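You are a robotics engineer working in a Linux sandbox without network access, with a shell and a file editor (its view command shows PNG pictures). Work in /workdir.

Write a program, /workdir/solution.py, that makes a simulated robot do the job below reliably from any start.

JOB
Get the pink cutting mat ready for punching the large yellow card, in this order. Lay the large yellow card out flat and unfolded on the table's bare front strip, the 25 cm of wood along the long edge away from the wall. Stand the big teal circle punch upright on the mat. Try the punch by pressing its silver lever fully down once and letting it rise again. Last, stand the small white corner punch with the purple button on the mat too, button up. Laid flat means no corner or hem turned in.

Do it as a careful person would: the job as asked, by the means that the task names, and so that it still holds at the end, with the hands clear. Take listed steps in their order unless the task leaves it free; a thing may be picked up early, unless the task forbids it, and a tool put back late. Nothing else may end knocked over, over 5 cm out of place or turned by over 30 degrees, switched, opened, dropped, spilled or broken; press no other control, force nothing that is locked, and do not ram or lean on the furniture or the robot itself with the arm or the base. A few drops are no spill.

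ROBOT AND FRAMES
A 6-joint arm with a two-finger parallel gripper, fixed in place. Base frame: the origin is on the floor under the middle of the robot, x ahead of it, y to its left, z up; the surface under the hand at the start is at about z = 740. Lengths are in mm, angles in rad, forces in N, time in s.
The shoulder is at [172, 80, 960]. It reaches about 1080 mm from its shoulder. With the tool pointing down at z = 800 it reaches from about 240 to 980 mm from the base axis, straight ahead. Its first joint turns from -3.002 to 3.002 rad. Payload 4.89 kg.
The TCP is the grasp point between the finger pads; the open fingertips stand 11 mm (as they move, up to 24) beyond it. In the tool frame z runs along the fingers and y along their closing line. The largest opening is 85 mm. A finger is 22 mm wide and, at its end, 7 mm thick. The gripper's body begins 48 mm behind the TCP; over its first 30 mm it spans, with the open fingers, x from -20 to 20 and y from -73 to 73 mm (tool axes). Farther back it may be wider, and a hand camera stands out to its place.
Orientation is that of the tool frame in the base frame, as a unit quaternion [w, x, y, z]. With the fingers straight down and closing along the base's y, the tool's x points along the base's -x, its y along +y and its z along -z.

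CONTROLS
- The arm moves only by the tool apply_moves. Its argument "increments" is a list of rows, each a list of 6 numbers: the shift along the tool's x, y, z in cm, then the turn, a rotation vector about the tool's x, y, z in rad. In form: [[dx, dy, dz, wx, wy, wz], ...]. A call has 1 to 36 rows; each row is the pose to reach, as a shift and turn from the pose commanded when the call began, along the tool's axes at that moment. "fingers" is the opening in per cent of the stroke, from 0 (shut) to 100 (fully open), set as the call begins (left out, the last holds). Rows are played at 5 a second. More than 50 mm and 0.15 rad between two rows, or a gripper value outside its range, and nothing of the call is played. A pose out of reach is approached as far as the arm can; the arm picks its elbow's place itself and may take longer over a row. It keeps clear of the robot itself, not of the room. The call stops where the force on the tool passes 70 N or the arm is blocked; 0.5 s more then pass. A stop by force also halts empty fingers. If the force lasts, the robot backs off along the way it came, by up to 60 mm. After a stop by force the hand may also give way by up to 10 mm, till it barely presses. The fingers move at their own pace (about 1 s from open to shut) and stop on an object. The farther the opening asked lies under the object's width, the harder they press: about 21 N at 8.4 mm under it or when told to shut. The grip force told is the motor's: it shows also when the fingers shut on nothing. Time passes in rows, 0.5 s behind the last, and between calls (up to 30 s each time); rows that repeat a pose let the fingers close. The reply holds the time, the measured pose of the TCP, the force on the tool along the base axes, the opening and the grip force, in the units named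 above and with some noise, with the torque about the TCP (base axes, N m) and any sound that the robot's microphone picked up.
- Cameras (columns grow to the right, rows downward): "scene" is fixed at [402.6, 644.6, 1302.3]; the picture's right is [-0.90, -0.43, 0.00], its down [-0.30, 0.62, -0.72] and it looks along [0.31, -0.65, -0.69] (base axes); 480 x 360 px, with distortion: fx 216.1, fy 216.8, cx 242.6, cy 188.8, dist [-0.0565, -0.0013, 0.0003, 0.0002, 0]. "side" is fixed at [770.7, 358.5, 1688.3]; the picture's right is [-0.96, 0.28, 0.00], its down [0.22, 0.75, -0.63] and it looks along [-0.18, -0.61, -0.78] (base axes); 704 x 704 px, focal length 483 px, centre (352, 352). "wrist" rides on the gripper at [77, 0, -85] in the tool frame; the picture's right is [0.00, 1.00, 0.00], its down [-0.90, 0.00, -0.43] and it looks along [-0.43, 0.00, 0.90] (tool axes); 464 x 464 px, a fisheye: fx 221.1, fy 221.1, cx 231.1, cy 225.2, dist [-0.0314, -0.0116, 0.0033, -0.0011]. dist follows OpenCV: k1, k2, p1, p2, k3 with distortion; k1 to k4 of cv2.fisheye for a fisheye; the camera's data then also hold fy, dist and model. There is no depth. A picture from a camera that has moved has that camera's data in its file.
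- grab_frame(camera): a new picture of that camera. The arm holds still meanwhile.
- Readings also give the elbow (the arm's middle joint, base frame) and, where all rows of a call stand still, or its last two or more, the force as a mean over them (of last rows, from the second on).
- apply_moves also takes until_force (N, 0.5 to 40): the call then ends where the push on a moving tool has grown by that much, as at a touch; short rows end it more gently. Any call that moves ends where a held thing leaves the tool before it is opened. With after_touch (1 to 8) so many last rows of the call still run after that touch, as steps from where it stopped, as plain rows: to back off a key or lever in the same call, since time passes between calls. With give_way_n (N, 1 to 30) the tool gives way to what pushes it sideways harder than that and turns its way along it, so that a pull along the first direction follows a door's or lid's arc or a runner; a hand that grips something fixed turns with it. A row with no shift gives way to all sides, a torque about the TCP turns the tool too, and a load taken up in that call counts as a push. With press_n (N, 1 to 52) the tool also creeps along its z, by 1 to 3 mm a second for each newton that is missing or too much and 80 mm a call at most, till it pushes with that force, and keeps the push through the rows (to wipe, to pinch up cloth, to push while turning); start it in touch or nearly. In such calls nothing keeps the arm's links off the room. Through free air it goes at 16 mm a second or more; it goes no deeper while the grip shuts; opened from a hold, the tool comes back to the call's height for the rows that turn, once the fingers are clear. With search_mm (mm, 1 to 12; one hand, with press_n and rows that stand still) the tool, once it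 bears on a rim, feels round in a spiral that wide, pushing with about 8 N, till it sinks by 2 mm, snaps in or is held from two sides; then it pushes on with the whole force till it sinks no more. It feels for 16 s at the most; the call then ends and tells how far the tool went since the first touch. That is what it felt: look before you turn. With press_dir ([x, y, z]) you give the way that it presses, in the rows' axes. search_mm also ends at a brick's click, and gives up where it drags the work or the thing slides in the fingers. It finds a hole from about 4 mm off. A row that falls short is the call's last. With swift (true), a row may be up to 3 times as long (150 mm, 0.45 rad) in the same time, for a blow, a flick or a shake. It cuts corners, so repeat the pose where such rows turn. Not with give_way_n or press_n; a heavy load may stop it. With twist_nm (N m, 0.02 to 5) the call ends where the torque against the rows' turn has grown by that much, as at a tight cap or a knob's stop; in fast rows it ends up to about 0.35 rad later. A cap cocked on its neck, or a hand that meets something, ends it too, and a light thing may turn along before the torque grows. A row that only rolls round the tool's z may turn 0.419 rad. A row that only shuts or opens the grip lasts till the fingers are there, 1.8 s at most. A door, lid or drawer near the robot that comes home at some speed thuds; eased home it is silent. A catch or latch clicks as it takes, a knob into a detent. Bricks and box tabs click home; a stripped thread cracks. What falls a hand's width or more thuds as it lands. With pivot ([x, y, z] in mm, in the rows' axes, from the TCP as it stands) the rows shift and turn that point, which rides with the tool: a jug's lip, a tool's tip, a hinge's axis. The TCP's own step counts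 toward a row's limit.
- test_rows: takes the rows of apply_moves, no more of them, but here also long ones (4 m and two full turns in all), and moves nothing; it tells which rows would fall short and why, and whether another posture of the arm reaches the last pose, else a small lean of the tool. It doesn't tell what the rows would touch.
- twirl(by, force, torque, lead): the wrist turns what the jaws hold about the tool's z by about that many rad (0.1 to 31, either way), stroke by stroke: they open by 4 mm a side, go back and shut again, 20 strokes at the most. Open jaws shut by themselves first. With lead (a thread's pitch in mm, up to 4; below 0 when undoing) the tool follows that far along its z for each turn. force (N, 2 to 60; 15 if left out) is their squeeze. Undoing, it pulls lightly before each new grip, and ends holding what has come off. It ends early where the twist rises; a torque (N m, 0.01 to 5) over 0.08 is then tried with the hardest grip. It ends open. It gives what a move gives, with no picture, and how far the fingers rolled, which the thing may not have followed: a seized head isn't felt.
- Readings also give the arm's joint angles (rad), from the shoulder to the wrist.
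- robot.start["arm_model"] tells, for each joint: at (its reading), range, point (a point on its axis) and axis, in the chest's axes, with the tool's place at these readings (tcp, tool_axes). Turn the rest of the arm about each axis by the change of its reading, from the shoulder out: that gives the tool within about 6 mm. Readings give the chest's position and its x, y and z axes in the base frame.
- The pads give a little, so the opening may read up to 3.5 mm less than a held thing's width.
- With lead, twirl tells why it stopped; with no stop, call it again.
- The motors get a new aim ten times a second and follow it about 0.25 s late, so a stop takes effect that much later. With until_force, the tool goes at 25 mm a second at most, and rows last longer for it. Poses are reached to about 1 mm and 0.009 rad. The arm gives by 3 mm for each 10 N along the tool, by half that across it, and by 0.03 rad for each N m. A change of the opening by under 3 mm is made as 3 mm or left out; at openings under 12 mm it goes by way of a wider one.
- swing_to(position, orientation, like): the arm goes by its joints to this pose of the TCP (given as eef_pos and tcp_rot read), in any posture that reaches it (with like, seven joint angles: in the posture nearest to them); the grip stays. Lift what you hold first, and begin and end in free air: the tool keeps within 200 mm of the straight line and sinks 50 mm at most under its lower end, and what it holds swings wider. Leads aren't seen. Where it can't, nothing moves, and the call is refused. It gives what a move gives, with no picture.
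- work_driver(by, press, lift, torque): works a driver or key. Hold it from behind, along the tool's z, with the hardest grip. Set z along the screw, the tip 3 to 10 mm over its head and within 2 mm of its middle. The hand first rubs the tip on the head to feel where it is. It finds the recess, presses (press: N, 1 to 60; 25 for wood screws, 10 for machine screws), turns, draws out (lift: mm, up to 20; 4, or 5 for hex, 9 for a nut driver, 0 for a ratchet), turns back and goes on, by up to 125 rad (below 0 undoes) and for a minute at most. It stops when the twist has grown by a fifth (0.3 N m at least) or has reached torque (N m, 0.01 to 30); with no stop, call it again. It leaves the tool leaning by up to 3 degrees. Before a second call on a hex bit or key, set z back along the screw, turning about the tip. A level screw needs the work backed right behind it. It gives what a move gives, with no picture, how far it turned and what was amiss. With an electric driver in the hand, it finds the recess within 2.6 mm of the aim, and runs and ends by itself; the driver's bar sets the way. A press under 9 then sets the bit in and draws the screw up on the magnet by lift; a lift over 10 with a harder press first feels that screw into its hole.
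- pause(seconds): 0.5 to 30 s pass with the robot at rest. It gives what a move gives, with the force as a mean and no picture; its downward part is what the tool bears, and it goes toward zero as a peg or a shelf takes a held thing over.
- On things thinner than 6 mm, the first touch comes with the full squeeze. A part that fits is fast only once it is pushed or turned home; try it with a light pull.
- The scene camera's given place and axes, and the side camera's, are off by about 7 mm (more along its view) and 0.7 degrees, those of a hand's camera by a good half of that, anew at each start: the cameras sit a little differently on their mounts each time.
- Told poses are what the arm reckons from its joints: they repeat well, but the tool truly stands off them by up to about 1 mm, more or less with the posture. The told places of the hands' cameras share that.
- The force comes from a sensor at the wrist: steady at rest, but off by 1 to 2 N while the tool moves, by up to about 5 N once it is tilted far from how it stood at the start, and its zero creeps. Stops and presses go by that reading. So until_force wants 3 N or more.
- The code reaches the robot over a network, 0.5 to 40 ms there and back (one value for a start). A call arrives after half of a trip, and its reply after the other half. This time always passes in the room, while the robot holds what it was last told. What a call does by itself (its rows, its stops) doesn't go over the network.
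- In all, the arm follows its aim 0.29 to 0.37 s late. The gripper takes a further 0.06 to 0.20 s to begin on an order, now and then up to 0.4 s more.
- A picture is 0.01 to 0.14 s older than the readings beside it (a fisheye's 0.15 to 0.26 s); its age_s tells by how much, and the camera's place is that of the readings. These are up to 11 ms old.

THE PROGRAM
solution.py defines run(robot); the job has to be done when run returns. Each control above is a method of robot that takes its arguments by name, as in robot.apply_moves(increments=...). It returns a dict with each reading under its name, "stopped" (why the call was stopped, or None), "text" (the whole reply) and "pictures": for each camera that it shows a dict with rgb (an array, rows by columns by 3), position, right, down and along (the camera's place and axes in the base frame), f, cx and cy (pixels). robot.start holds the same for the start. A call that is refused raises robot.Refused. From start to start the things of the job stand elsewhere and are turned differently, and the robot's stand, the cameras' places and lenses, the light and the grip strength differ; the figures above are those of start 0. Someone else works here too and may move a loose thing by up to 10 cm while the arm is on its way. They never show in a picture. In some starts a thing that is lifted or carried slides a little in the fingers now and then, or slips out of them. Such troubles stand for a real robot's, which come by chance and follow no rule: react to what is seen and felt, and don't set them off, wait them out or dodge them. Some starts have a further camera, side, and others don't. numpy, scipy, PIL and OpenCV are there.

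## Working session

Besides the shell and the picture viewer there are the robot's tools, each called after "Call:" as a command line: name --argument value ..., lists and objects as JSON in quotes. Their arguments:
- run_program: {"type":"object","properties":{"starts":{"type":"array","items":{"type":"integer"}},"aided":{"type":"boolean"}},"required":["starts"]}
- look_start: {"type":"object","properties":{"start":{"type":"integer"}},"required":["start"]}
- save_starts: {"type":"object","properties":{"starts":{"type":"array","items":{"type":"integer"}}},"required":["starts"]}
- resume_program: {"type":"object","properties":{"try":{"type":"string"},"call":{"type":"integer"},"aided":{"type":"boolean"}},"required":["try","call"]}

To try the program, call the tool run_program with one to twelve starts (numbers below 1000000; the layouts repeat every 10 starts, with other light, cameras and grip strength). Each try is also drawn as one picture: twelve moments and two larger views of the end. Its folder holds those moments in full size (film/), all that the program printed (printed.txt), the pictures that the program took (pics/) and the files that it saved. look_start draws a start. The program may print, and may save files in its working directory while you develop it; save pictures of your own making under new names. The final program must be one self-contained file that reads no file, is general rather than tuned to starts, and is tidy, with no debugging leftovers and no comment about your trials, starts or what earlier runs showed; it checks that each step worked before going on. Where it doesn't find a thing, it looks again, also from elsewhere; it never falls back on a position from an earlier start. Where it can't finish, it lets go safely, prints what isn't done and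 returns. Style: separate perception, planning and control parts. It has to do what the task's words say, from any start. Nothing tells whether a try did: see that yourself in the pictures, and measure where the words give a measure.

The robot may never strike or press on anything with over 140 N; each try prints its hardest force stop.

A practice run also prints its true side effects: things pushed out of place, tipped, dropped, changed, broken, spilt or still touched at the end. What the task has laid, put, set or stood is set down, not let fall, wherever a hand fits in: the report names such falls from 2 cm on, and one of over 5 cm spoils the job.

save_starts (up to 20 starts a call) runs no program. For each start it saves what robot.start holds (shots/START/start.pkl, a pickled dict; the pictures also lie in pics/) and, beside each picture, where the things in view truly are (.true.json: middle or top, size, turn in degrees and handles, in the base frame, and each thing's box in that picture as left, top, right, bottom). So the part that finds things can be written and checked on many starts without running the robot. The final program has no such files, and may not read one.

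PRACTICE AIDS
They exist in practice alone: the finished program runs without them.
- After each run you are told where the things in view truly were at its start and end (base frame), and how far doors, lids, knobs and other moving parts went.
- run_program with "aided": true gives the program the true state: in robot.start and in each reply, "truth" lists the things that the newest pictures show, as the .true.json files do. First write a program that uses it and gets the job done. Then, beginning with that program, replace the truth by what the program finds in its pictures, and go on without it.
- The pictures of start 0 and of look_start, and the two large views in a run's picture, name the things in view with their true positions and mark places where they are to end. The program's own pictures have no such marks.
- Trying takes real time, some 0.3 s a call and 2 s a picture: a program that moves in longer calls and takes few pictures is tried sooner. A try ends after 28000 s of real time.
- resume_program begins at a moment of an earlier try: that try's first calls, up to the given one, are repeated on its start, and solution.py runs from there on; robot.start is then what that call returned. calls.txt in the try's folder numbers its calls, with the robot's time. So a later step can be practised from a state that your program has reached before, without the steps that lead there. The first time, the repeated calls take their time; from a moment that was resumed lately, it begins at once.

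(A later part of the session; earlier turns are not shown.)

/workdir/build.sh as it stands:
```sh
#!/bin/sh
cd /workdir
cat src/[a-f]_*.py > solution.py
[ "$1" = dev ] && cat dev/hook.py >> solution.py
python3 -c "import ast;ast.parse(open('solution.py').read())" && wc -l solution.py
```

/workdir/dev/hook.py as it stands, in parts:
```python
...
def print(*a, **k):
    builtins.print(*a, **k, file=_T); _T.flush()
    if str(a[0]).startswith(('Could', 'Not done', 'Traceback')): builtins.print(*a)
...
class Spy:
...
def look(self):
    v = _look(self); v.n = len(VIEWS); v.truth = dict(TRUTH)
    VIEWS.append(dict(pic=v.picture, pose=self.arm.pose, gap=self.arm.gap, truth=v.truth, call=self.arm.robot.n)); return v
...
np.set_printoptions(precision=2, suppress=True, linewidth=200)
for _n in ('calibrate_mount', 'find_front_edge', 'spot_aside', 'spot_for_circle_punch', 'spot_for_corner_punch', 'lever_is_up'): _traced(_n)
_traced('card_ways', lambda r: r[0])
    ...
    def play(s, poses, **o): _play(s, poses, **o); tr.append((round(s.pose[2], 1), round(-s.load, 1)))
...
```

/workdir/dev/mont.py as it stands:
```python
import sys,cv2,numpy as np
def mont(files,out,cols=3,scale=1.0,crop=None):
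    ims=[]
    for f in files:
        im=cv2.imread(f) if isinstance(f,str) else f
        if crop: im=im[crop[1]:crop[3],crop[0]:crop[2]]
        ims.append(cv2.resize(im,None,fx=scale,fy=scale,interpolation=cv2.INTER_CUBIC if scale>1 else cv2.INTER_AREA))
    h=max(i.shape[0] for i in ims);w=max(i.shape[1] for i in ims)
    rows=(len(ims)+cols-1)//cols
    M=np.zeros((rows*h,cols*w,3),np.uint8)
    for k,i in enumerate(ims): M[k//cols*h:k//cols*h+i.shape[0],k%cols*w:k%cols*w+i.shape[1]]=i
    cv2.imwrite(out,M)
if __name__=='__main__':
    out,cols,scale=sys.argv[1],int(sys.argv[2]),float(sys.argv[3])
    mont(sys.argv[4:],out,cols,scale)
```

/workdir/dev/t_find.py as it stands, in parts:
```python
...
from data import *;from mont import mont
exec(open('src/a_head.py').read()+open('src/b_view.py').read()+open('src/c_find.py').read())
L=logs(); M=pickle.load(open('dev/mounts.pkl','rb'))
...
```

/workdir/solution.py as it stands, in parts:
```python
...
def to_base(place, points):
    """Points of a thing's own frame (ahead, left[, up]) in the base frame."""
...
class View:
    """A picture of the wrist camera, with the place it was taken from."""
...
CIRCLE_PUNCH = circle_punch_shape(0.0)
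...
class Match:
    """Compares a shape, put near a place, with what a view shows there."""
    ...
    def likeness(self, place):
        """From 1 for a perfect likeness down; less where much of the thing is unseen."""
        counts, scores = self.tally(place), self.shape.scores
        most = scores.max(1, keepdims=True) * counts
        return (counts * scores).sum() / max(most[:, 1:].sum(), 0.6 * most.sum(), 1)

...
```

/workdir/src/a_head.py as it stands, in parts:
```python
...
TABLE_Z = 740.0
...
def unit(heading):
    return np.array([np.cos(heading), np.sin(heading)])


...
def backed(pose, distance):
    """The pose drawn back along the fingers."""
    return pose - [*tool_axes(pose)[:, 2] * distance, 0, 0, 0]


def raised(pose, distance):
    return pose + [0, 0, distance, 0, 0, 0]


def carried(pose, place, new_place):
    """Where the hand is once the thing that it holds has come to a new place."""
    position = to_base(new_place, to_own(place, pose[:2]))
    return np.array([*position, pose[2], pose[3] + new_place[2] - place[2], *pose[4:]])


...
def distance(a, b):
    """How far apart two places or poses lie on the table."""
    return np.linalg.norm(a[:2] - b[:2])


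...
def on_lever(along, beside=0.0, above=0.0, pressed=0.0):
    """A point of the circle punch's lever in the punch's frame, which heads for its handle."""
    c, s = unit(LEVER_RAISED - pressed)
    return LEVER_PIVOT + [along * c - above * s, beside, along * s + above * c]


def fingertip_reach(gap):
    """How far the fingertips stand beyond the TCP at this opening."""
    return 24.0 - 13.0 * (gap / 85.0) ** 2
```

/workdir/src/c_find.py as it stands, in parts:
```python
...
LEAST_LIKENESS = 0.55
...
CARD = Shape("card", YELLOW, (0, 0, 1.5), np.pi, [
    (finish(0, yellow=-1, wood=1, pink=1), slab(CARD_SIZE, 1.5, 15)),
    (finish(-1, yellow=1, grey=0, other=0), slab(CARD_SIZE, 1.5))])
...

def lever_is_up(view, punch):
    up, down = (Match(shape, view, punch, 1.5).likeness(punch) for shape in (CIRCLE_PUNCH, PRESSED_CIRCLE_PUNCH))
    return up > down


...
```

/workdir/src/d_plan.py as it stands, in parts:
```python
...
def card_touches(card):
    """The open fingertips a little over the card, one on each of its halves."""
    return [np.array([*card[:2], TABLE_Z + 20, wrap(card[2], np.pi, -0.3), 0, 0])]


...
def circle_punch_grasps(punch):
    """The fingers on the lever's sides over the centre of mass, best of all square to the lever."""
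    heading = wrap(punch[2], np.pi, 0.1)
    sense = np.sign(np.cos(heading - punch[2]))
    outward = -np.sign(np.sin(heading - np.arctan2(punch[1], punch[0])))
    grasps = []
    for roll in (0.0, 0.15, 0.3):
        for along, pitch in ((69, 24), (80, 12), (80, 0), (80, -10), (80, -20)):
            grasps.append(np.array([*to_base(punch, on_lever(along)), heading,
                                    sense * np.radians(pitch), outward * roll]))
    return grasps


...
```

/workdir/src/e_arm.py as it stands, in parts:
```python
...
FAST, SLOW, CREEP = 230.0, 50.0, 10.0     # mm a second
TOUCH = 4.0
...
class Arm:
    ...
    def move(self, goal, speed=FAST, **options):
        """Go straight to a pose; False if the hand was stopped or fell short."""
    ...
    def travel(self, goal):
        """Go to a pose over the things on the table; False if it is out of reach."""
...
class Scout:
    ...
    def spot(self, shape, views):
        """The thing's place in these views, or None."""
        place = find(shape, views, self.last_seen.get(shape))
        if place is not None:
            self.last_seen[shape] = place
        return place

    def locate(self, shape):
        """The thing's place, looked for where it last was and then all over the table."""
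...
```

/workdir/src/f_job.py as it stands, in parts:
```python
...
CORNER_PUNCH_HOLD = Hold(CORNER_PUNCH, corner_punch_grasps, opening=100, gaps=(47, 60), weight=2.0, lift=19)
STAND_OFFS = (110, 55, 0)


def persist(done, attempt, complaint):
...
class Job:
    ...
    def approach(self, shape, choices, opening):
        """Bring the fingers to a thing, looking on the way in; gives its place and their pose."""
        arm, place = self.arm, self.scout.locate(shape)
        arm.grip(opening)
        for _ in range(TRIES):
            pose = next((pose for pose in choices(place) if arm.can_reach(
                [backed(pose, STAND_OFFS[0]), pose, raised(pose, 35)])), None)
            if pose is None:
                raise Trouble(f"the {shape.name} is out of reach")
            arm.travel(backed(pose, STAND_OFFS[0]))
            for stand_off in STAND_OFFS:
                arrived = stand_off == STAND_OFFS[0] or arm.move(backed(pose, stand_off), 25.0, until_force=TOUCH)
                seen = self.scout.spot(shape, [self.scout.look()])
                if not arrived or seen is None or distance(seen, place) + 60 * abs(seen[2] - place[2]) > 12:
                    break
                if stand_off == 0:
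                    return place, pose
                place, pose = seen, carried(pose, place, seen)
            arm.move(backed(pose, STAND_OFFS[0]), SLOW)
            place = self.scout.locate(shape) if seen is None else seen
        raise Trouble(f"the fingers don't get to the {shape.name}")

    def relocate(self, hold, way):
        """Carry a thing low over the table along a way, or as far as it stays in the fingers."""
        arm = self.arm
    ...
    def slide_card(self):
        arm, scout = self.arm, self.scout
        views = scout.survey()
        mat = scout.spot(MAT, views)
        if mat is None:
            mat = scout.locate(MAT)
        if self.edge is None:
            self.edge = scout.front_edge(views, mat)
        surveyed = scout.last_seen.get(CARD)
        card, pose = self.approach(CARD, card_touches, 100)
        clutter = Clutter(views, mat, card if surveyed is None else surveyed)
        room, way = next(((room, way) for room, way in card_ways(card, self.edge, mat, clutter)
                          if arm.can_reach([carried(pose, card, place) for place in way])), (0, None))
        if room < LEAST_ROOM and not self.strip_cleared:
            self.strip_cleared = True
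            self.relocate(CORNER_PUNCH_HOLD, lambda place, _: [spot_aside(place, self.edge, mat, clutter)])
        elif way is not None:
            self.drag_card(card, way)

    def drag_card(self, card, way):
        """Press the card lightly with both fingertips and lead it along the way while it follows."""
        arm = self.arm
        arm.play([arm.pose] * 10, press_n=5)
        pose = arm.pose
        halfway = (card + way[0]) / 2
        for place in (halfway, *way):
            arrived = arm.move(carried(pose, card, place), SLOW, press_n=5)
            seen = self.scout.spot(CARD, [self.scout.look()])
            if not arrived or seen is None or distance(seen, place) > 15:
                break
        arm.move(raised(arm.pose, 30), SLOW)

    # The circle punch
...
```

```bash
cd /workdir && cat dev/show.py; ./build.sh; grep -n "circle punch" runs/010_start5/trace.txt | head -24; grep -n "circle punch" runs/010_start9/trace.txt | head -14;  grep -n "circle punch" runs/009_start0/trace.txt | head -14; grep -n "circle punch" runs/010_start8/trace.txt | head -24
```

```text
import sys,pickle,cv2;sys.path.insert(0,'dev')
from mont import mont
d=pickle.load(open(sys.argv[1]+'/log.pkl','rb'))['views']
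ims=[]
for k in map(int,sys.argv[4:]):
    im=d[k]['pic']['rgb'][:,:,::-1].copy(); cv2.putText(im,str(k),(5,20),0,0.7,(255,255,255),2); ims.append(im)
    t=d[k]['truth'].get('perforated card')
    if t: print(k,t.get('corners'),d[k]['pose'].round(1))
mont(ims,'m.png',int(sys.argv[2]),float(sys.argv[3]))
959 solution.py
5:   find circle punch v1 q0.80 [948.5 -25.8 -88.7] err -3.2 3.5 1.3
44:   find circle punch v15 q0.79 [947.7 -25.5 -88.7] err -3.5 2.7 1.3
71:   find circle punch v30 q0.85 [948.5 -27.7 -88.7] err -1.3 3.5 1.3
73:   find circle punch v31 q0.93 [945.5 -28.4 -89.7] err -0.6 0.5 0.3
75:   find circle punch v32 q0.91 [945.5 -29.4 -89.4] err 0.4 0.5 0.6
77:   find circle punch v33 q0.85 [945.9 -42.9 -89.4] err 13.9 0.9 0.6
78:   find circle punch v34 q0.91 [945.6 -28.7 -89.9] err -0.3 0.6 0.1
79:   find circle punch v35 q0.93 [945.7 -27.9 -89.2] err -1.1 0.7 0.8
81:   find circle punch v36 q0.92 [945.4 -29.  -89.4] err -0.0 0.4 0.6
83:   find circle punch v37 q0.86 [946.1 -41.7 -89.9] err 12.7 1.1 0.1
84:   find circle punch v38 q0.92 [945.1 -28.2 -89.1] err -0.8 0.1 0.9
85:   find circle punch v39 q0.92 [945.1 -28.7 -89.1] err -0.3 0.1 0.9
87:   find circle punch v40 q0.91 [945.6 -29.9 -89.9] err 0.9 0.6 0.1
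89:   find circle punch v41 q0.83 [945.7 -43.8 -89.2] err 14.8 0.7 0.8
90:Could not stand the circle punch on the mat: the fingers don't get to the circle punch.
91:Not done: stand the circle punch on the mat; try the circle punch's lever; stand the corner punch on the mat; see that everything is still in its place.
5:   find circle punch v1 q0.90 [ 953.  -138.1   28.8] err 1.2 -2.0 -0.2
33:   find circle punch v16 q0.88 [ 953.  -138.1   29.6] err 1.2 -2.0 0.6
35:   find circle punch v17 q0.92 [ 952.5 -137.3   28.8] err 1.2 -1.0 -0.2
37:   find circle punch v18 q0.95 [ 953.9 -136.5   28.8] err 2.7 -1.0 -0.2
39:   find circle punch v19 q0.88 [ 894.6 -174.4   35.5] err -67.5 -5.4 6.5
40:   find circle punch v20 q0.94 [ 952.9 -136.5   29. ] err 1.9 -0.5 -0.0
41:   find circle punch v21 q0.92 [ 953.3 -136.4   28.8] err 2.3 -0.6 -0.2
43:   find circle punch v22 q0.95 [ 953.3 -136.4   29.1] err 2.3 -0.6 0.1
45:   find circle punch v23 q0.88 [ 890.6 -171.9   31.5] err -69.7 -1.2 2.5
46:   find circle punch v24 q0.93 [ 952.8 -137.3   29. ] err 1.4 -1.1 -0.0
47:   find circle punch v25 q0.92 [ 951.7 -137.3   28.7] err 0.4 -0.6 -0.3
49:   find circle punch v26 q0.95 [ 952.1 -137.1   29. ] err 0.9 -0.6 -0.0
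51:   find circle punch v27 q0.88 [ 890.2 -175.5   35. ] err -71.8 -4.2 6.0
52:Could not stand the circle punch on the mat: the fingers don't get to the circle punch.
5:   find circle punch v1 q0.79 [1028.3  -62.8  167. ] err -4.9 -2.3 0.0
34:   find circle punch v16 q0.88 [1026.9  -65.1  166.5] err -4.0 0.2 -0.5
39:   find circle punch v17 q0.90 [1026.9  -65.1  166.8] err -4.0 0.2 -0.2
41:   find circle punch v18 q0.89 [1027.3  -65.2  166.8] err -4.5 0.2 -0.2
43:   find circle punch v19 q0.88 [1027.9  -64.8  166.8] err -5.0 -0.3 -0.2
62:   find circle punch v20 q0.85 [830.5 -65.4 166.8] err -3.7 0.6 -0.2
68:   find circle punch v25 q0.84 [830.8 -65.  166.5] err -3.9 0.1 -0.5
71:   find circle punch v26 q0.86 [829.4 -64.7 166.3] err -2.4 0.1 -0.7
73:   find circle punch v27 q0.88 [829.4 -64.7 166.5] err -2.4 0.1 -0.5
75:   find circle punch v28 q0.93 [829.4 -64.7 166.5] err -2.4 0.1 -0.5
97:   find circle punch v29 q0.84 [ 700.6 -220.   180. ] err -2.6 -0.0 0.0
102:   find circle punch v31 q0.84 [ 700.2 -219.6  180. ] err -2.2 -0.4 0.0
104:   find circle punch v32 q0.82 [ 701.6 -220.   181. ] err -3.6 0.0 1.0
106:   find circle punch v33 q0.83 [ 702.4 -220.1  180.5] err -4.4 0.1 0.5
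108:   find circle punch v34 q0.82 [ 702.3 -220.3  180. ] err -4.3 0.3 0.0
150:   find circle punch v47 q0.84 [ 701.3 -219.3  180. ] err -3.3 -0.7 0.0grep: runs/009_start0/trace.txt: No such file or directory
```

```bash
cd /workdir && cat > dev/t_close.py <<'E'
import sys,pickle; sys.path.insert(0,'.')
from solution import *
np.set_printoptions(precision=2,suppress=True,linewidth=200)
def load(run):
    d=pickle.load(open(f'runs/{run}/log.pkl','rb'))
    mount=[l[1] for l in d['log'] if l[0]=='calibrate_mount'][0]
    return d,mount
if __name__=='__main__':
  for run,k in (('010_start5',33),('010_start9',19),('010_start8',19),('010_start8',28),('010_start8',34)):
    d,m=load(run); v=d['views'][k]; V=View(v['pic'],v['pose'],v['gap'],m)
    t=v['truth']['circle punch']; p=np.array([*t['centre'][:2],np.radians(t['yaw']+90)])
    M=Match(CIRCLE_PUNCH,V,p,1.5)
    print(run,k,'along',np.array([M.likeness(np.array([*to_base(p,[a,0]),p[2]])) for a in (-80,-60,-40,-20,-10,0,10,20,40,60,80)]),'across',np.array([M.likeness(np.array([*to_base(p,[0,a]),p[2]])) for a in (-20,-10,-5,5,10,20)]))
E
python3 dev/t_close.py; python3 dev/show.py runs/010_start9 3 1 17 18 19 >/dev/null
```

```text
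010_start5 33 along [0.17 0.24 0.47 0.76 0.93 0.94 0.87 0.81 0.73 0.64 0.62] across [0.22 0.56 0.75 0.81 0.61 0.31]
010_start9 19 along [0.85 0.91 0.92 0.93 0.94 0.97 0.93 0.88 0.81 0.75 0.7 ] across [0.73 0.83 0.91 0.89 0.83 0.71]
010_start8 19 along [ 0.22  0.38  0.6   0.71  0.82  0.78  0.51  0.3   0.04  0.01 -0.04] across [0.21 0.48 0.64 0.65 0.54 0.4 ]
010_start8 28 along [0.23 0.31 0.51 0.7  0.84 0.91 0.73 0.58 0.44 0.36 0.31] across [0.22 0.48 0.72 0.76 0.58 0.3 ]
010_start8 34 along [0.02 0.14 0.29 0.53 0.73 0.76 0.57 0.37 0.22 0.06 0.08] across [0.3  0.49 0.63 0.64 0.54 0.35]
```

View /workdir/m.png

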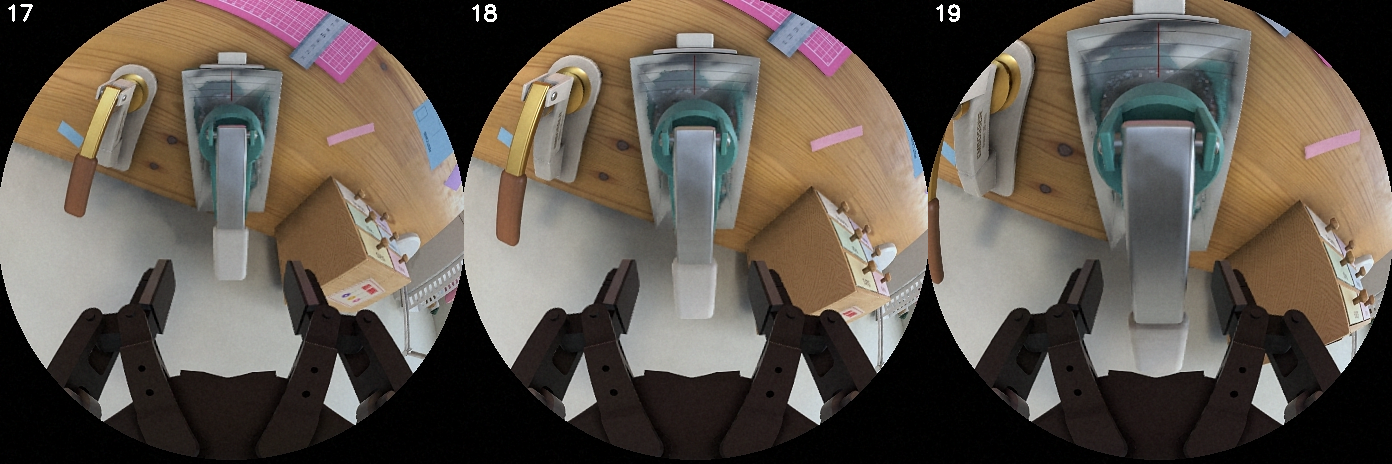

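```bash
cd /workdir && python3 - <<'E'
import re
def sub(f,a,b):
    s=open(f).read(); assert s.count(a)==1,(f,a,s.count(a)); open(f,'w').write(s.replace(a,b))
sub('src/c_find.py','''def lever_is_up(''','''def is_still_at(shape, view, place):
    """Whether a view from close by, which shows only part of the thing, fits this place."""
    match = Match(shape, view, place, max(shape.size / 80, 1.0))
    around = [np.array([*place[:2] + 25 * unit(place[2] + a), place[2]]) for a in np.arange(4) * np.pi / 2]
    return match.likeness(place) > max(LEAST_LIKENESS, max(map(match.likeness, around)) - 0.03)


def lever_is_up(''')
sub('src/d_plan.py','''    """The open fingertips a little over the card, one on each of its halves."""
    return [np.array([*card[:2], TABLE_Z + 20,''','''    """The open fingertips over the card, one over each of its halves."""
    return [np.array([*card[:2], TABLE_Z + 50,''')
sub('src/d_plan.py','''        for along, pitch in ((69, 24), (80, 12), (80, 0), (80, -10), (80, -20)):
            grasps.append(np.array([*to_base(punch, on_lever(along)), heading,
                                    sense * np.radians(pitch), outward * roll]))''','''        for along, pitch in ((69, 24), (69, 12), (68, 0), (67, -8), (66, -15), (65, -22)):
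            grasps.append(np.array([*to_base(punch, on_lever(along)), heading,
                                    sense * np.radians(pitch), outward * roll]))''')
sub('src/f_job.py','''            arm.travel(backed(pose, STAND_OFFS[0]))
            for stand_off in STAND_OFFS:
                arrived = stand_off == STAND_OFFS[0] or arm.move(backed(pose, stand_off), 25.0, until_force=TOUCH)
                seen = self.scout.spot(shape, [self.scout.look()])
                if not arrived or seen is None or distance(seen, place) + 60 * abs(seen[2] - place[2]) > 12:
                    break
                if stand_off == 0:
                    return place, pose
                place, pose = seen, carried(pose, place, seen)
            arm.move(backed(pose, STAND_OFFS[0]), SLOW)
            place = self.scout.locate(shape) if seen is None else seen
''','''            arm.travel(backed(pose, STAND_OFFS[0]))
            for stand_off in STAND_OFFS[1:]:
                seen = scout.spot(shape, [scout.look()])
                if seen is None or distance(seen, place) + 60 * abs(seen[2] - place[2]) > 12:
                    break
                place, pose = seen, carried(pose, place, seen)
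                if not arm.move(backed(pose, stand_off), 25.0, until_force=TOUCH):
                    break
            else:
                if is_still_at(shape, scout.look(), place):
                    return place, pose
            arm.move(backed(pose, STAND_OFFS[0]), SLOW)
            seen = scout.spot(shape, [scout.look()])
            place = scout.locate(shape) if seen is None else seen
''')
sub('src/f_job.py','''        arm, place = self.arm, self.scout.locate(shape)
''','''        arm, scout = self.arm, self.scout
        place = scout.locate(shape)
''')
sub('src/f_job.py','''        arm.play([arm.pose] * 10, press_n=5)
        pose = arm.pose
        halfway = (card + way[0]) / 2
        for place in (halfway, *way):
            arrived = arm.move(carried(pose, card, place), SLOW, press_n=5)
            seen = self.scout.spot(CARD, [self.scout.look()])
            if not arrived or seen is None or distance(seen, place) > 15:
                break
        arm.move(raised(arm.pose, 30), SLOW)
''','''        arm.move(raised(arm.pose, CARD_TOUCH_Z - arm.pose[2]), 60.0)
        pose = arm.pose
        halfway = (card + way[0]) / 2
        for place in (card, halfway, *way):
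            arrived = arm.move(carried(pose, card, place), SLOW, press_n=5)
            seen = self.scout.spot(CARD, [self.scout.look()])
            if not arrived or seen is None or distance(seen, place) > 15:
                break
        arm.move(raised(arm.pose, 30), SLOW)
''')
sub('src/f_job.py','''STAND_OFFS = (110, 55, 0)
''','''STAND_OFFS = (110, 55, 0)
CARD_TOUCH_Z = TABLE_Z + 1.0 + fingertip_reach(85)
''')
s=open('dev/hook.py').read()
s=s.replace("'lever_is_up'):","'lever_is_up', 'is_still_at'):")
open('dev/hook.py','w').write(s)
E
./build.sh dev; grep -n "==\|test_rows" runs/010_start8/trace.txt | head -30
```

```text
1055 solution.py
1:== slide_card call 0
9:== approach call 10
19:== drag_card call 22
28:== card_is_laid call 31
31:== carry_circle_punch call 34
33:== approach call 39
36:43 test_rows row 1, 2, 3 (row 1: joint 3 at its end (1 is at the shoulder); short by 114.0 mm and 0.454 rad; no clear posture reaches the last pose from here)
37:44 test_rows row 1, 2, 3 (row 1: joint 3 at its end (1 is at the shoulder); short by 75.0 mm and 0.262 rad; no clear posture reaches the last pose from here)
38:45 test_rows row 1, 2, 3 (row 1: joint 3 at its end (1 is at the shoulder); short by 38.0 mm and 0.105 rad; no clear posture reaches the last pose from here; it do
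61:== circle_punch_stands call 76
65:== carry_circle_punch call 80
67:== approach call 85
70:89 test_rows row 1 (row 1: joint 3 at its end (1 is at the shoulder); short by 11.0 mm and 0.052 rad; another posture of the arm reaches the last pose)
96:== circle_punch_stands call 124
100:== try_circle_punch call 128
101:== approach call 128
116:== carry_corner_punch call 160
118:== approach call 165
140:== corner_punch_stands call 191
145:== review call 198
146:== card_is_laid call 198
149:== circle_punch_stands call 200
154:== corner_punch_stands call 206
```

Call:
run_program --starts '[8,3,5,9]' --aided true

```text
start 8: the program ran to its end; ended at 540 s after 327 calls; force stops 0; side effects: none; picture: runs/018_start8/film.png
truly, at the start (base frame, mm): perforated card middle [693.0, -204.0, 744.0], its own corners [[622.0, -101.0, 742.0], [614.0, -300.0, 742.0], [764.0, -306.0, 742.0], [772.0, -107.0, 742.0]], 100% lying open; table front strip top [360.0, -200.0, 740.0], turned -90.0 degrees; circle punch middle [1023.0, -64.0, 781.0], turned 77.0 degrees; pink cutting mat top [700.0, -200.0, 742.0], turned -90.0 degrees; circle punch lever middle [1001.0, -58.0, 850.0], turned to -0.0 degrees (shut 0.0, open 24.0); corner rounder middle [389.0, -324.0, 755.0], turned 97.0 degrees; corner rounder button middle [369.0, -326.0, 779.0], slid to -0.0 (shut 0.0, open 8.0); paper strip middle [600.0, -464.0, 740.0], its own corners [[502.0, -428.0, 740.0], [695.0, -510.0, 740.0], [699.0, -501.0, 740.0], [506.0, -419.0, 740.0]], 100% lying open; paper folding stick middle [585.0, -575.0, 743.0], turned -4.0 degrees
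truly, at the end (base frame, mm): perforated card middle [353.0, -2.0, 742.0], its own corners [[278.0, 97.0, 740.0], [278.0, -102.0, 740.0], [428.0, -102.0, 740.0], [428.0, 98.0, 740.0]], 100% lying open; table front strip top [360.0, -200.0, 740.0], turned -90.0 degrees; circle punch middle [662.0, -334.0, 783.0], turned 94.0 degrees; pink cutting mat top [653.0, -206.0, 742.0], turned -86.0 degrees; circle punch lever middle [639.0, -336.0, 852.0], turned to -0.0 degrees (shut 0.0, open 24.0); corner rounder middle [613.0, -186.0, 757.0], turned 98.0 degrees; corner rounder button middle [593.0, -189.0, 781.0], slid to -0.0 (shut 0.0, open 8.0); circle punch ram middle [694.0, -332.0, 779.0], slid to -0.0 (shut 0.0, open 4.0); cutting mat middle [653.0, -206.0, 741.0], turned -86.0 degrees; punch drawer middle [721.0, -330.0, 750.0], slid to 0.5 (shut 0.0, open 92.0); steel ruler middle [643.0, -35.0, 742.0], turned -178.0 degrees; paper strip middle [598.0, -470.0, 740.0], its own corners [[495.0, -446.0, 740.0], [697.0, -504.0, 740.0], [700.0, -494.0, 740.0], [498.0, -437.0, 740.0]], 100% lying open; glue stick cap middle [705.0, -565.0, 816.0], turned -90.0 degrees; embosser lever middle [1029.0, -180.0, 835.0], turned to -0.0 degrees (shut 0.0, open 28.0); embosser upper die middle [985.0, -180.0, 767.0], slid to -0.0 (shut 0.0, open 4.0)
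truly, parts that move: circle punch lever turns from 0 (shut) to 24 (open) degrees: -0 at the start, -0 to 24 on the way, -0 at the end; corner rounder button slides from 0 (shut) to 8 (open) mm: -0 at the start, -0 to -0 on the way, -0 at the end; embosser lever turns from 0 (shut) to 28 (open) degrees: -0 at the start, -0 to -0 on the way, -0 at the end; embosser upper die slides from 0 (shut) to 4 (open) mm: -0 at the start, -0 to -0 on the way, -0 at the end; circle punch ram slides from 0 (shut) to 4 (open) mm: -0 at the start, -0 to 4 on the way, -0 at the end; stapler arm turns from 0 (shut) to 10 (open) degrees: -0 at the start, -0 to -0 on the way, -0 at the end; stars drawer slides from 0 (shut) to 100 (open) mm: 0 at the start, 0 to 0 on the way, 0 at the end; punch drawer slides from 0 (shut) to 92 (open) mm: 0 at the start, 0 to 0.7 on the way, 0.5 at the end

start 3: the program ran to its end; ended at 345 s after 200 calls; force stops 0; side effects: none; picture: runs/018_start3/film.png
truly, at the start (base frame, mm): perforated card middle [643.0, -254.0, 744.0], its own corners [[572.0, -151.0, 742.0], [564.0, -351.0, 742.0], [714.0, -357.0, 742.0], [722.0, -157.0, 742.0]], 100% lying open; table front strip top [310.0, -250.0, 740.0], turned -90.0 degrees; circle punch middle [965.0, -65.0, 781.0], turned 2.0 degrees; pink cutting mat top [650.0, -250.0, 742.0], turned -90.0 degrees; circle punch lever middle [964.0, -41.0, 850.0], turned to -0.0 degrees (shut 0.0, open 24.0); corner rounder middle [363.0, -334.0, 755.0], turned 98.0 degrees; perforated card middle [545.0, 185.0, 742.0], its own corners [[467.0, 282.0, 740.0], [474.0, 82.0, 740.0], [623.0, 88.0, 740.0], [617.0, 287.0, 740.0]], 100% lying open; postcard middle [705.0, 170.0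, 740.0], its own corners [[667.0, 251.0, 740.0], [644.0, 105.0, 742.0], [743.0, 89.0, 740.0], [766.0, 235.0, 740.0]], 100% lying open; steel ruler middle [651.0, -79.0, 742.0], turned 179.0 degrees
truly, at the end (base frame, mm): perforated card middle [305.0, -250.0, 742.0], its own corners [[229.0, -151.0, 740.0], [231.0, -350.0, 740.0], [381.0, -350.0, 740.0], [379.0, -150.0, 740.0]], 100% lying open; table front strip top [310.0, -250.0, 740.0], turned -90.0 degrees; circle punch middle [647.0, -133.0, 784.0], turned -39.0 degrees; pink cutting mat top [649.0, -250.0, 742.0], turned -90.0 degrees; circle punch lever middle [661.0, -114.0, 852.0], turned to -0.0 degrees (shut 0.0, open 24.0); corner rounder middle [307.0, -601.0, 755.0], turned 101.0 degrees; circle punch ram middle [626.0, -158.0, 780.0], slid to -0.0 (shut 0.0, open 4.0); punch drawer middle [610.0, -178.0, 750.0], slid to 0.0 (shut 0.0, open 92.0); steel ruler middle [650.0, -79.0, 742.0], turned 179.0 degrees; cutting mat middle [649.0, -250.0, 741.0], turned -90.0 degrees; paper scrap middle [845.0, 35.0, 741.0], its own corners [[810.0, 49.0, 740.0], [873.0, 9.0, 742.0], [880.0, 21.0, 742.0], [817.0, 61.0, 740.0]], 100% lying open; embosser upper die middle [935.0, -230.0, 767.0], slid to -0.0 (shut 0.0, open 4.0); embosser lever middle [979.0, -230.0, 835.0], turned to -0.0 degrees (shut 0.0, open 28.0); postcard middle [705.0, 170.0, 740.0], its own corners [[667.0, 251.0, 740.0], [644.0, 105.0, 742.0], [743.0, 89.0, 740.0], [766.0, 235.0, 740.0]], 100% lying open; seal embosser middle [976.0, -230.0, 774.0], turned -90.0 degrees; perforated card middle [545.0, 185.0, 742.0], its own corners [[467.0, 282.0, 740.0], [474.0, 82.0, 740.0], [623.0, 88.0, 740.0], [617.0, 287.0, 740.0]], 100% lying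 open
truly, parts that move: circle punch lever turns from 0 (shut) to 24 (open) degrees: -0 at the start, -0 to -0 on the way, -0 at the end; corner rounder button slides from 0 (shut) to 8 (open) mm: -0 at the start, -0 to -0 on the way, -0 at the end; embosser lever turns from 0 (shut) to 28 (open) degrees: -0 at the start, -0 to -0 on the way, -0 at the end; embosser upper die slides from 0 (shut) to 4 (open) mm: -0 at the start, -0 to -0 on the way, -0 at the end; circle punch ram slides from 0 (shut) to 4 (open) mm: -0 at the start, -0 to -0 on the way, -0 at the end; punch drawer slides from 0 (shut) to 92 (open) mm: 0 at the start, 0 to 0 on the way, 0 at the end; stars drawer slides from 0 (shut) to 100 (open) mm: 0 at the start, 0 to 0 on the way, 0 at the end; stapler arm turns from 0 (shut) to 10 (open) degrees: -0 at the start, -0 to -0 on the way, -0 at the end
Could not stand the circle punch on the mat: the fingers don't get to the circle punch.
Not done: stand the circle punch on the mat; try the circle punch's lever; stand the corner punch on the mat; see that everything is still in its place.

start 5: the program ran to its end; ended at 481 s after 230 calls; force stops 0; side effects: none; picture: runs/018_start5/film.png
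truly, at the start (base frame, mm): perforated card middle [643.0, -204.0, 744.0], its own corners [[572.0, -101.0, 742.0], [564.0, -301.0, 742.0], [714.0, -307.0, 742.0], [722.0, -107.0, 742.0]], 100% lying open; table front strip top [310.0, -200.0, 740.0], turned -90.0 degrees; circle punch middle [945.0, -29.0, 781.0], turned -180.0 degrees; pink cutting mat top [650.0, -200.0, 742.0], turned -90.0 degrees; circle punch lever middle [945.0, -52.0, 850.0], turned to -0.0 degrees (shut 0.0, open 24.0); corner rounder middle [341.0, -359.0, 755.0], turned -76.0 degrees; steel ruler middle [651.0, -29.0, 742.0], turned 179.0 degrees; cutting mat middle [650.0, -200.0, 741.0], turned -90.0 degrees; perforated card middle [545.0, 235.0, 742.0], its own corners [[467.0, 332.0, 740.0], [474.0, 132.0, 740.0], [623.0, 138.0, 740.0], [617.0, 337.0, 740.0]], 100% lying open; paper scrap middle [845.0, 85.0, 741.0], its own corners [[810.0, 99.0, 740.0], [873.0, 59.0, 742.0], [880.0, 71.0, 742.0], [817.0, 111.0, 740.0]], 100% lying open; postcard middle [705.0, 220.0, 740.0], its own corners [[667.0, 301.0, 740.0], [644.0, 155.0, 742.0], [743.0, 139.0, 740.0], [766.0, 285.0, 740.0]], 100% lying open
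truly, at the end (base frame, mm): perforated card middle [303.0, -201.0, 742.0], its own corners [[228.0, -102.0, 740.0], [229.0, -301.0, 740.0], [379.0, -301.0, 740.0], [378.0, -101.0, 740.0]], 100% lying open; table front strip top [310.0, -200.0, 740.0], turned -90.0 degrees; circle punch middle [602.0, -267.0, 783.0], turned -180.0 degrees; pink cutting mat top [650.0, -200.0, 742.0], turned -90.0 degrees; circle punch lever middle [602.0, -291.0, 852.0], turned to -0.0 degrees (shut 0.0, open 24.0); corner rounder middle [707.0, -121.0, 757.0], turned -76.0 degrees; circle punch ram middle [602.0, -235.0, 779.0], slid to -0.0 (shut 0.0, open 4.0); corner rounder button middle [727.0, -116.0, 781.0], slid to -0.0 (shut 0.0, open 8.0); punch drawer middle [602.0, -209.0, 750.0], slid to 0.0 (shut 0.0, open 92.0); cutting mat middle [650.0, -200.0, 741.0], turned -90.0 degrees; steel ruler middle [650.0, -29.0, 742.0], turned 179.0 degrees; embosser lever middle [979.0, -180.0, 835.0], turned to -0.0 degrees (shut 0.0, open 28.0); embosser upper die middle [935.0, -180.0, 767.0], slid to -0.0 (shut 0.0, open 4.0); paper strip middle [550.0, -464.0, 740.0], its own corners [[452.0, -428.0, 740.0], [645.0, -510.0, 740.0], [649.0, -501.0, 740.0], [455.0, -419.0, 740.0]], 100% lying open; glue stick cap middle [655.0, -565.0, 816.0], turned -90.0 degrees; seal embosser middle [976.0, -180.0, 774.0], turned -90.0 degrees
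truly, parts that move: circle punch lever turns from 0 (shut) to 24 (open) degrees: -0 at the start, -0 to 24 on the way, -0 at the end; corner rounder button slides from 0 (shut) to 8 (open) mm: -0 at the start, -0 to -0 on the way, -0 at the end; embosser lever turns from 0 (shut) to 28 (open) degrees: -0 at the start, -0 to -0 on the way, -0 at the end; embosser upper die slides from 0 (shut) to 4 (open) mm: -0 at the start, -0 to -0 on the way, -0 at the end; circle punch ram slides from 0 (shut) to 4 (open) mm: -0 at the start, -0 to 4 on the way, -0 at the end; stapler arm turns from 0 (shut) to 10 (open) degrees: -0 at the start, -0 to -0 on the way, -0 at the end; punch drawer slides from 0 (shut) to 92 (open) mm: 0 at the start, 0 to 0 on the way, 0 at the end; red ink pad lid turns from 0 (shut) to 120 (open) degrees: -0 at the start, -0 to -0 on the way, -0 at the end

start 9: the program ran to its end; ended at 302 s after 155 calls; force stops 0; side effects: none; picture: runs/018_start9/film.png
truly, at the start (base frame, mm): perforated card middle [643.0, -304.0, 744.0], its own corners [[572.0, -201.0, 742.0], [564.0, -401.0, 742.0], [714.0, -407.0, 742.0], [722.0, -207.0, 742.0]], 100% lying open; table front strip top [310.0, -300.0, 740.0], turned -90.0 degrees; circle punch middle [951.0, -137.0, 781.0], turned -61.0 degrees; pink cutting mat top [650.0, -300.0, 742.0], turned -90.0 degrees; circle punch lever middle [972.0, -126.0, 850.0], turned to -0.0 degrees (shut 0.0, open 24.0); corner rounder middle [334.0, -814.0, 755.0], turned -155.0 degrees; perforated card middle [545.0, 135.0, 742.0], its own corners [[467.0, 232.0, 740.0], [474.0, 32.0, 740.0], [623.0, 38.0, 740.0], [617.0, 237.0, 740.0]], 100% lying open; postcard middle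 [705.0, 120.0, 740.0], its own corners [[667.0, 201.0, 740.0], [644.0, 55.0, 742.0], [743.0, 39.0, 740.0], [766.0, 185.0, 740.0]], 100% lying open; message slip middle [590.0, 310.0, 740.0], its own corners [[573.0, 360.0, 742.0], [553.0, 272.0, 740.0], [607.0, 260.0, 740.0], [627.0, 348.0, 740.0]], 100% lying open; paper square middle [695.0, 285.0, 740.0], its own corners [[642.0, 305.0, 740.0], [675.0, 232.0, 742.0], [748.0, 265.0, 740.0], [715.0, 338.0, 740.0]], 100% lying open; steel ruler middle [651.0, -129.0, 742.0], turned 179.0 degrees; message slip middle [495.0, 315.0, 740.0], its own corners [[457.0, 352.0, 740.0], [479.0, 265.0, 742.0], [533.0, 278.0, 740.0], [511.0, 365.0, 740.0]], 100% lying open; paper scrap middle [845.0, -15.0, 741.0], its own corners [[810.0, -1.0, 740.0], [873.0, -41.0, 742.0], [880.0, -29.0, 742.0], [817.0, 11.0, 740.0]], 100% lying open; finished thank-you card middle [985.0, 110.0, 884.0], its own corners [[959.0, 171.0, 884.0], [938.0, 63.0, 886.0], [1011.0, 49.0, 884.0], [1032.0, 157.0, 884.0]], 100% lying open; stars drawer middle [972.0, 61.0, 850.0], slid to 0.0 (shut 0.0, open 100.0); hearts drawer middle [972.0, 158.0, 850.0], slid to 0.0 (shut 0.0, open 100.0)
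truly, at the end (base frame, mm): perforated card middle [305.0, -300.0, 742.0], its own corners [[229.0, -201.0, 740.0], [230.0, -401.0, 740.0], [380.0, -400.0, 740.0], [379.0, -200.0, 740.0]], 100% lying open; table front strip top [310.0, -300.0, 740.0], turned -90.0 degrees; circle punch middle [648.0, -262.0, 783.0], turned -90.0 degrees; pink cutting mat top [649.0, -300.0, 742.0], turned -90.0 degrees; circle punch lever middle [671.0, -262.0, 852.0], turned to -0.0 degrees (shut 0.0, open 24.0); corner rounder middle [628.0, -429.0, 757.0], turned -155.0 degrees; circle punch ram middle [615.0, -262.0, 779.0], slid to -0.0 (shut 0.0, open 4.0); punch drawer middle [589.0, -262.0, 750.0], slid to 0.0 (shut 0.0, open 92.0); cutting mat middle [649.0, -300.0, 741.0], turned -90.0 degrees; corner rounder button middle [637.0, -447.0, 781.0], slid to -0.0 (shut 0.0, open 8.0); steel ruler middle [650.0, -129.0, 742.0], turned 179.0 degrees; embosser upper die middle [935.0, -280.0, 767.0], slid to -0.0 (shut 0.0, open 4.0); embosser lever middle [979.0, -280.0, 835.0], turned to -0.0 degrees (shut 0.0, open 28.0); paper strip middle [550.0, -564.0, 740.0], its own corners [[452.0, -528.0, 740.0], [645.0, -610.0, 740.0], [649.0, -601.0, 740.0], [455.0, -519.0, 740.0]], 100% lying open; seal embosser middle [976.0, -280.0, 774.0], turned -90.0 degrees; glue stick cap middle [655.0, -665.0, 816.0], turned -90.0 degrees
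truly, parts that move: circle punch lever turns from 0 (shut) to 24 (open) degrees: -0 at the start, -0 to 24 on the way, -0 at the end; stars drawer slides from 0 (shut) to 100 (open) mm: 0 at the start, 0 to 0 on the way, 0 at the end; hearts drawer slides from 0 (shut) to 100 (open) mm: 0 at the start, 0 to 0 on the way, 0 at the end; embosser lever turns from 0 (shut) to 28 (open) degrees: -0 at the start, -0 to -0 on the way, -0 at the end; circle punch ram slides from 0 (shut) to 4 (open) mm: -0 at the start, -0 to 4 on the way, -0 at the end; punch drawer slides from 0 (shut) to 92 (open) mm: 0 at the start, 0 to 0 on the way, 0 at the end; embosser upper die slides from 0 (shut) to 4 (open) mm: -0 at the start, -0 to -0 on the way, -0 at the end; tags drawer slides from 0 (shut) to 100 (open) mm: 0 at the start, 0 to 0 on the way, 0 at the end
```

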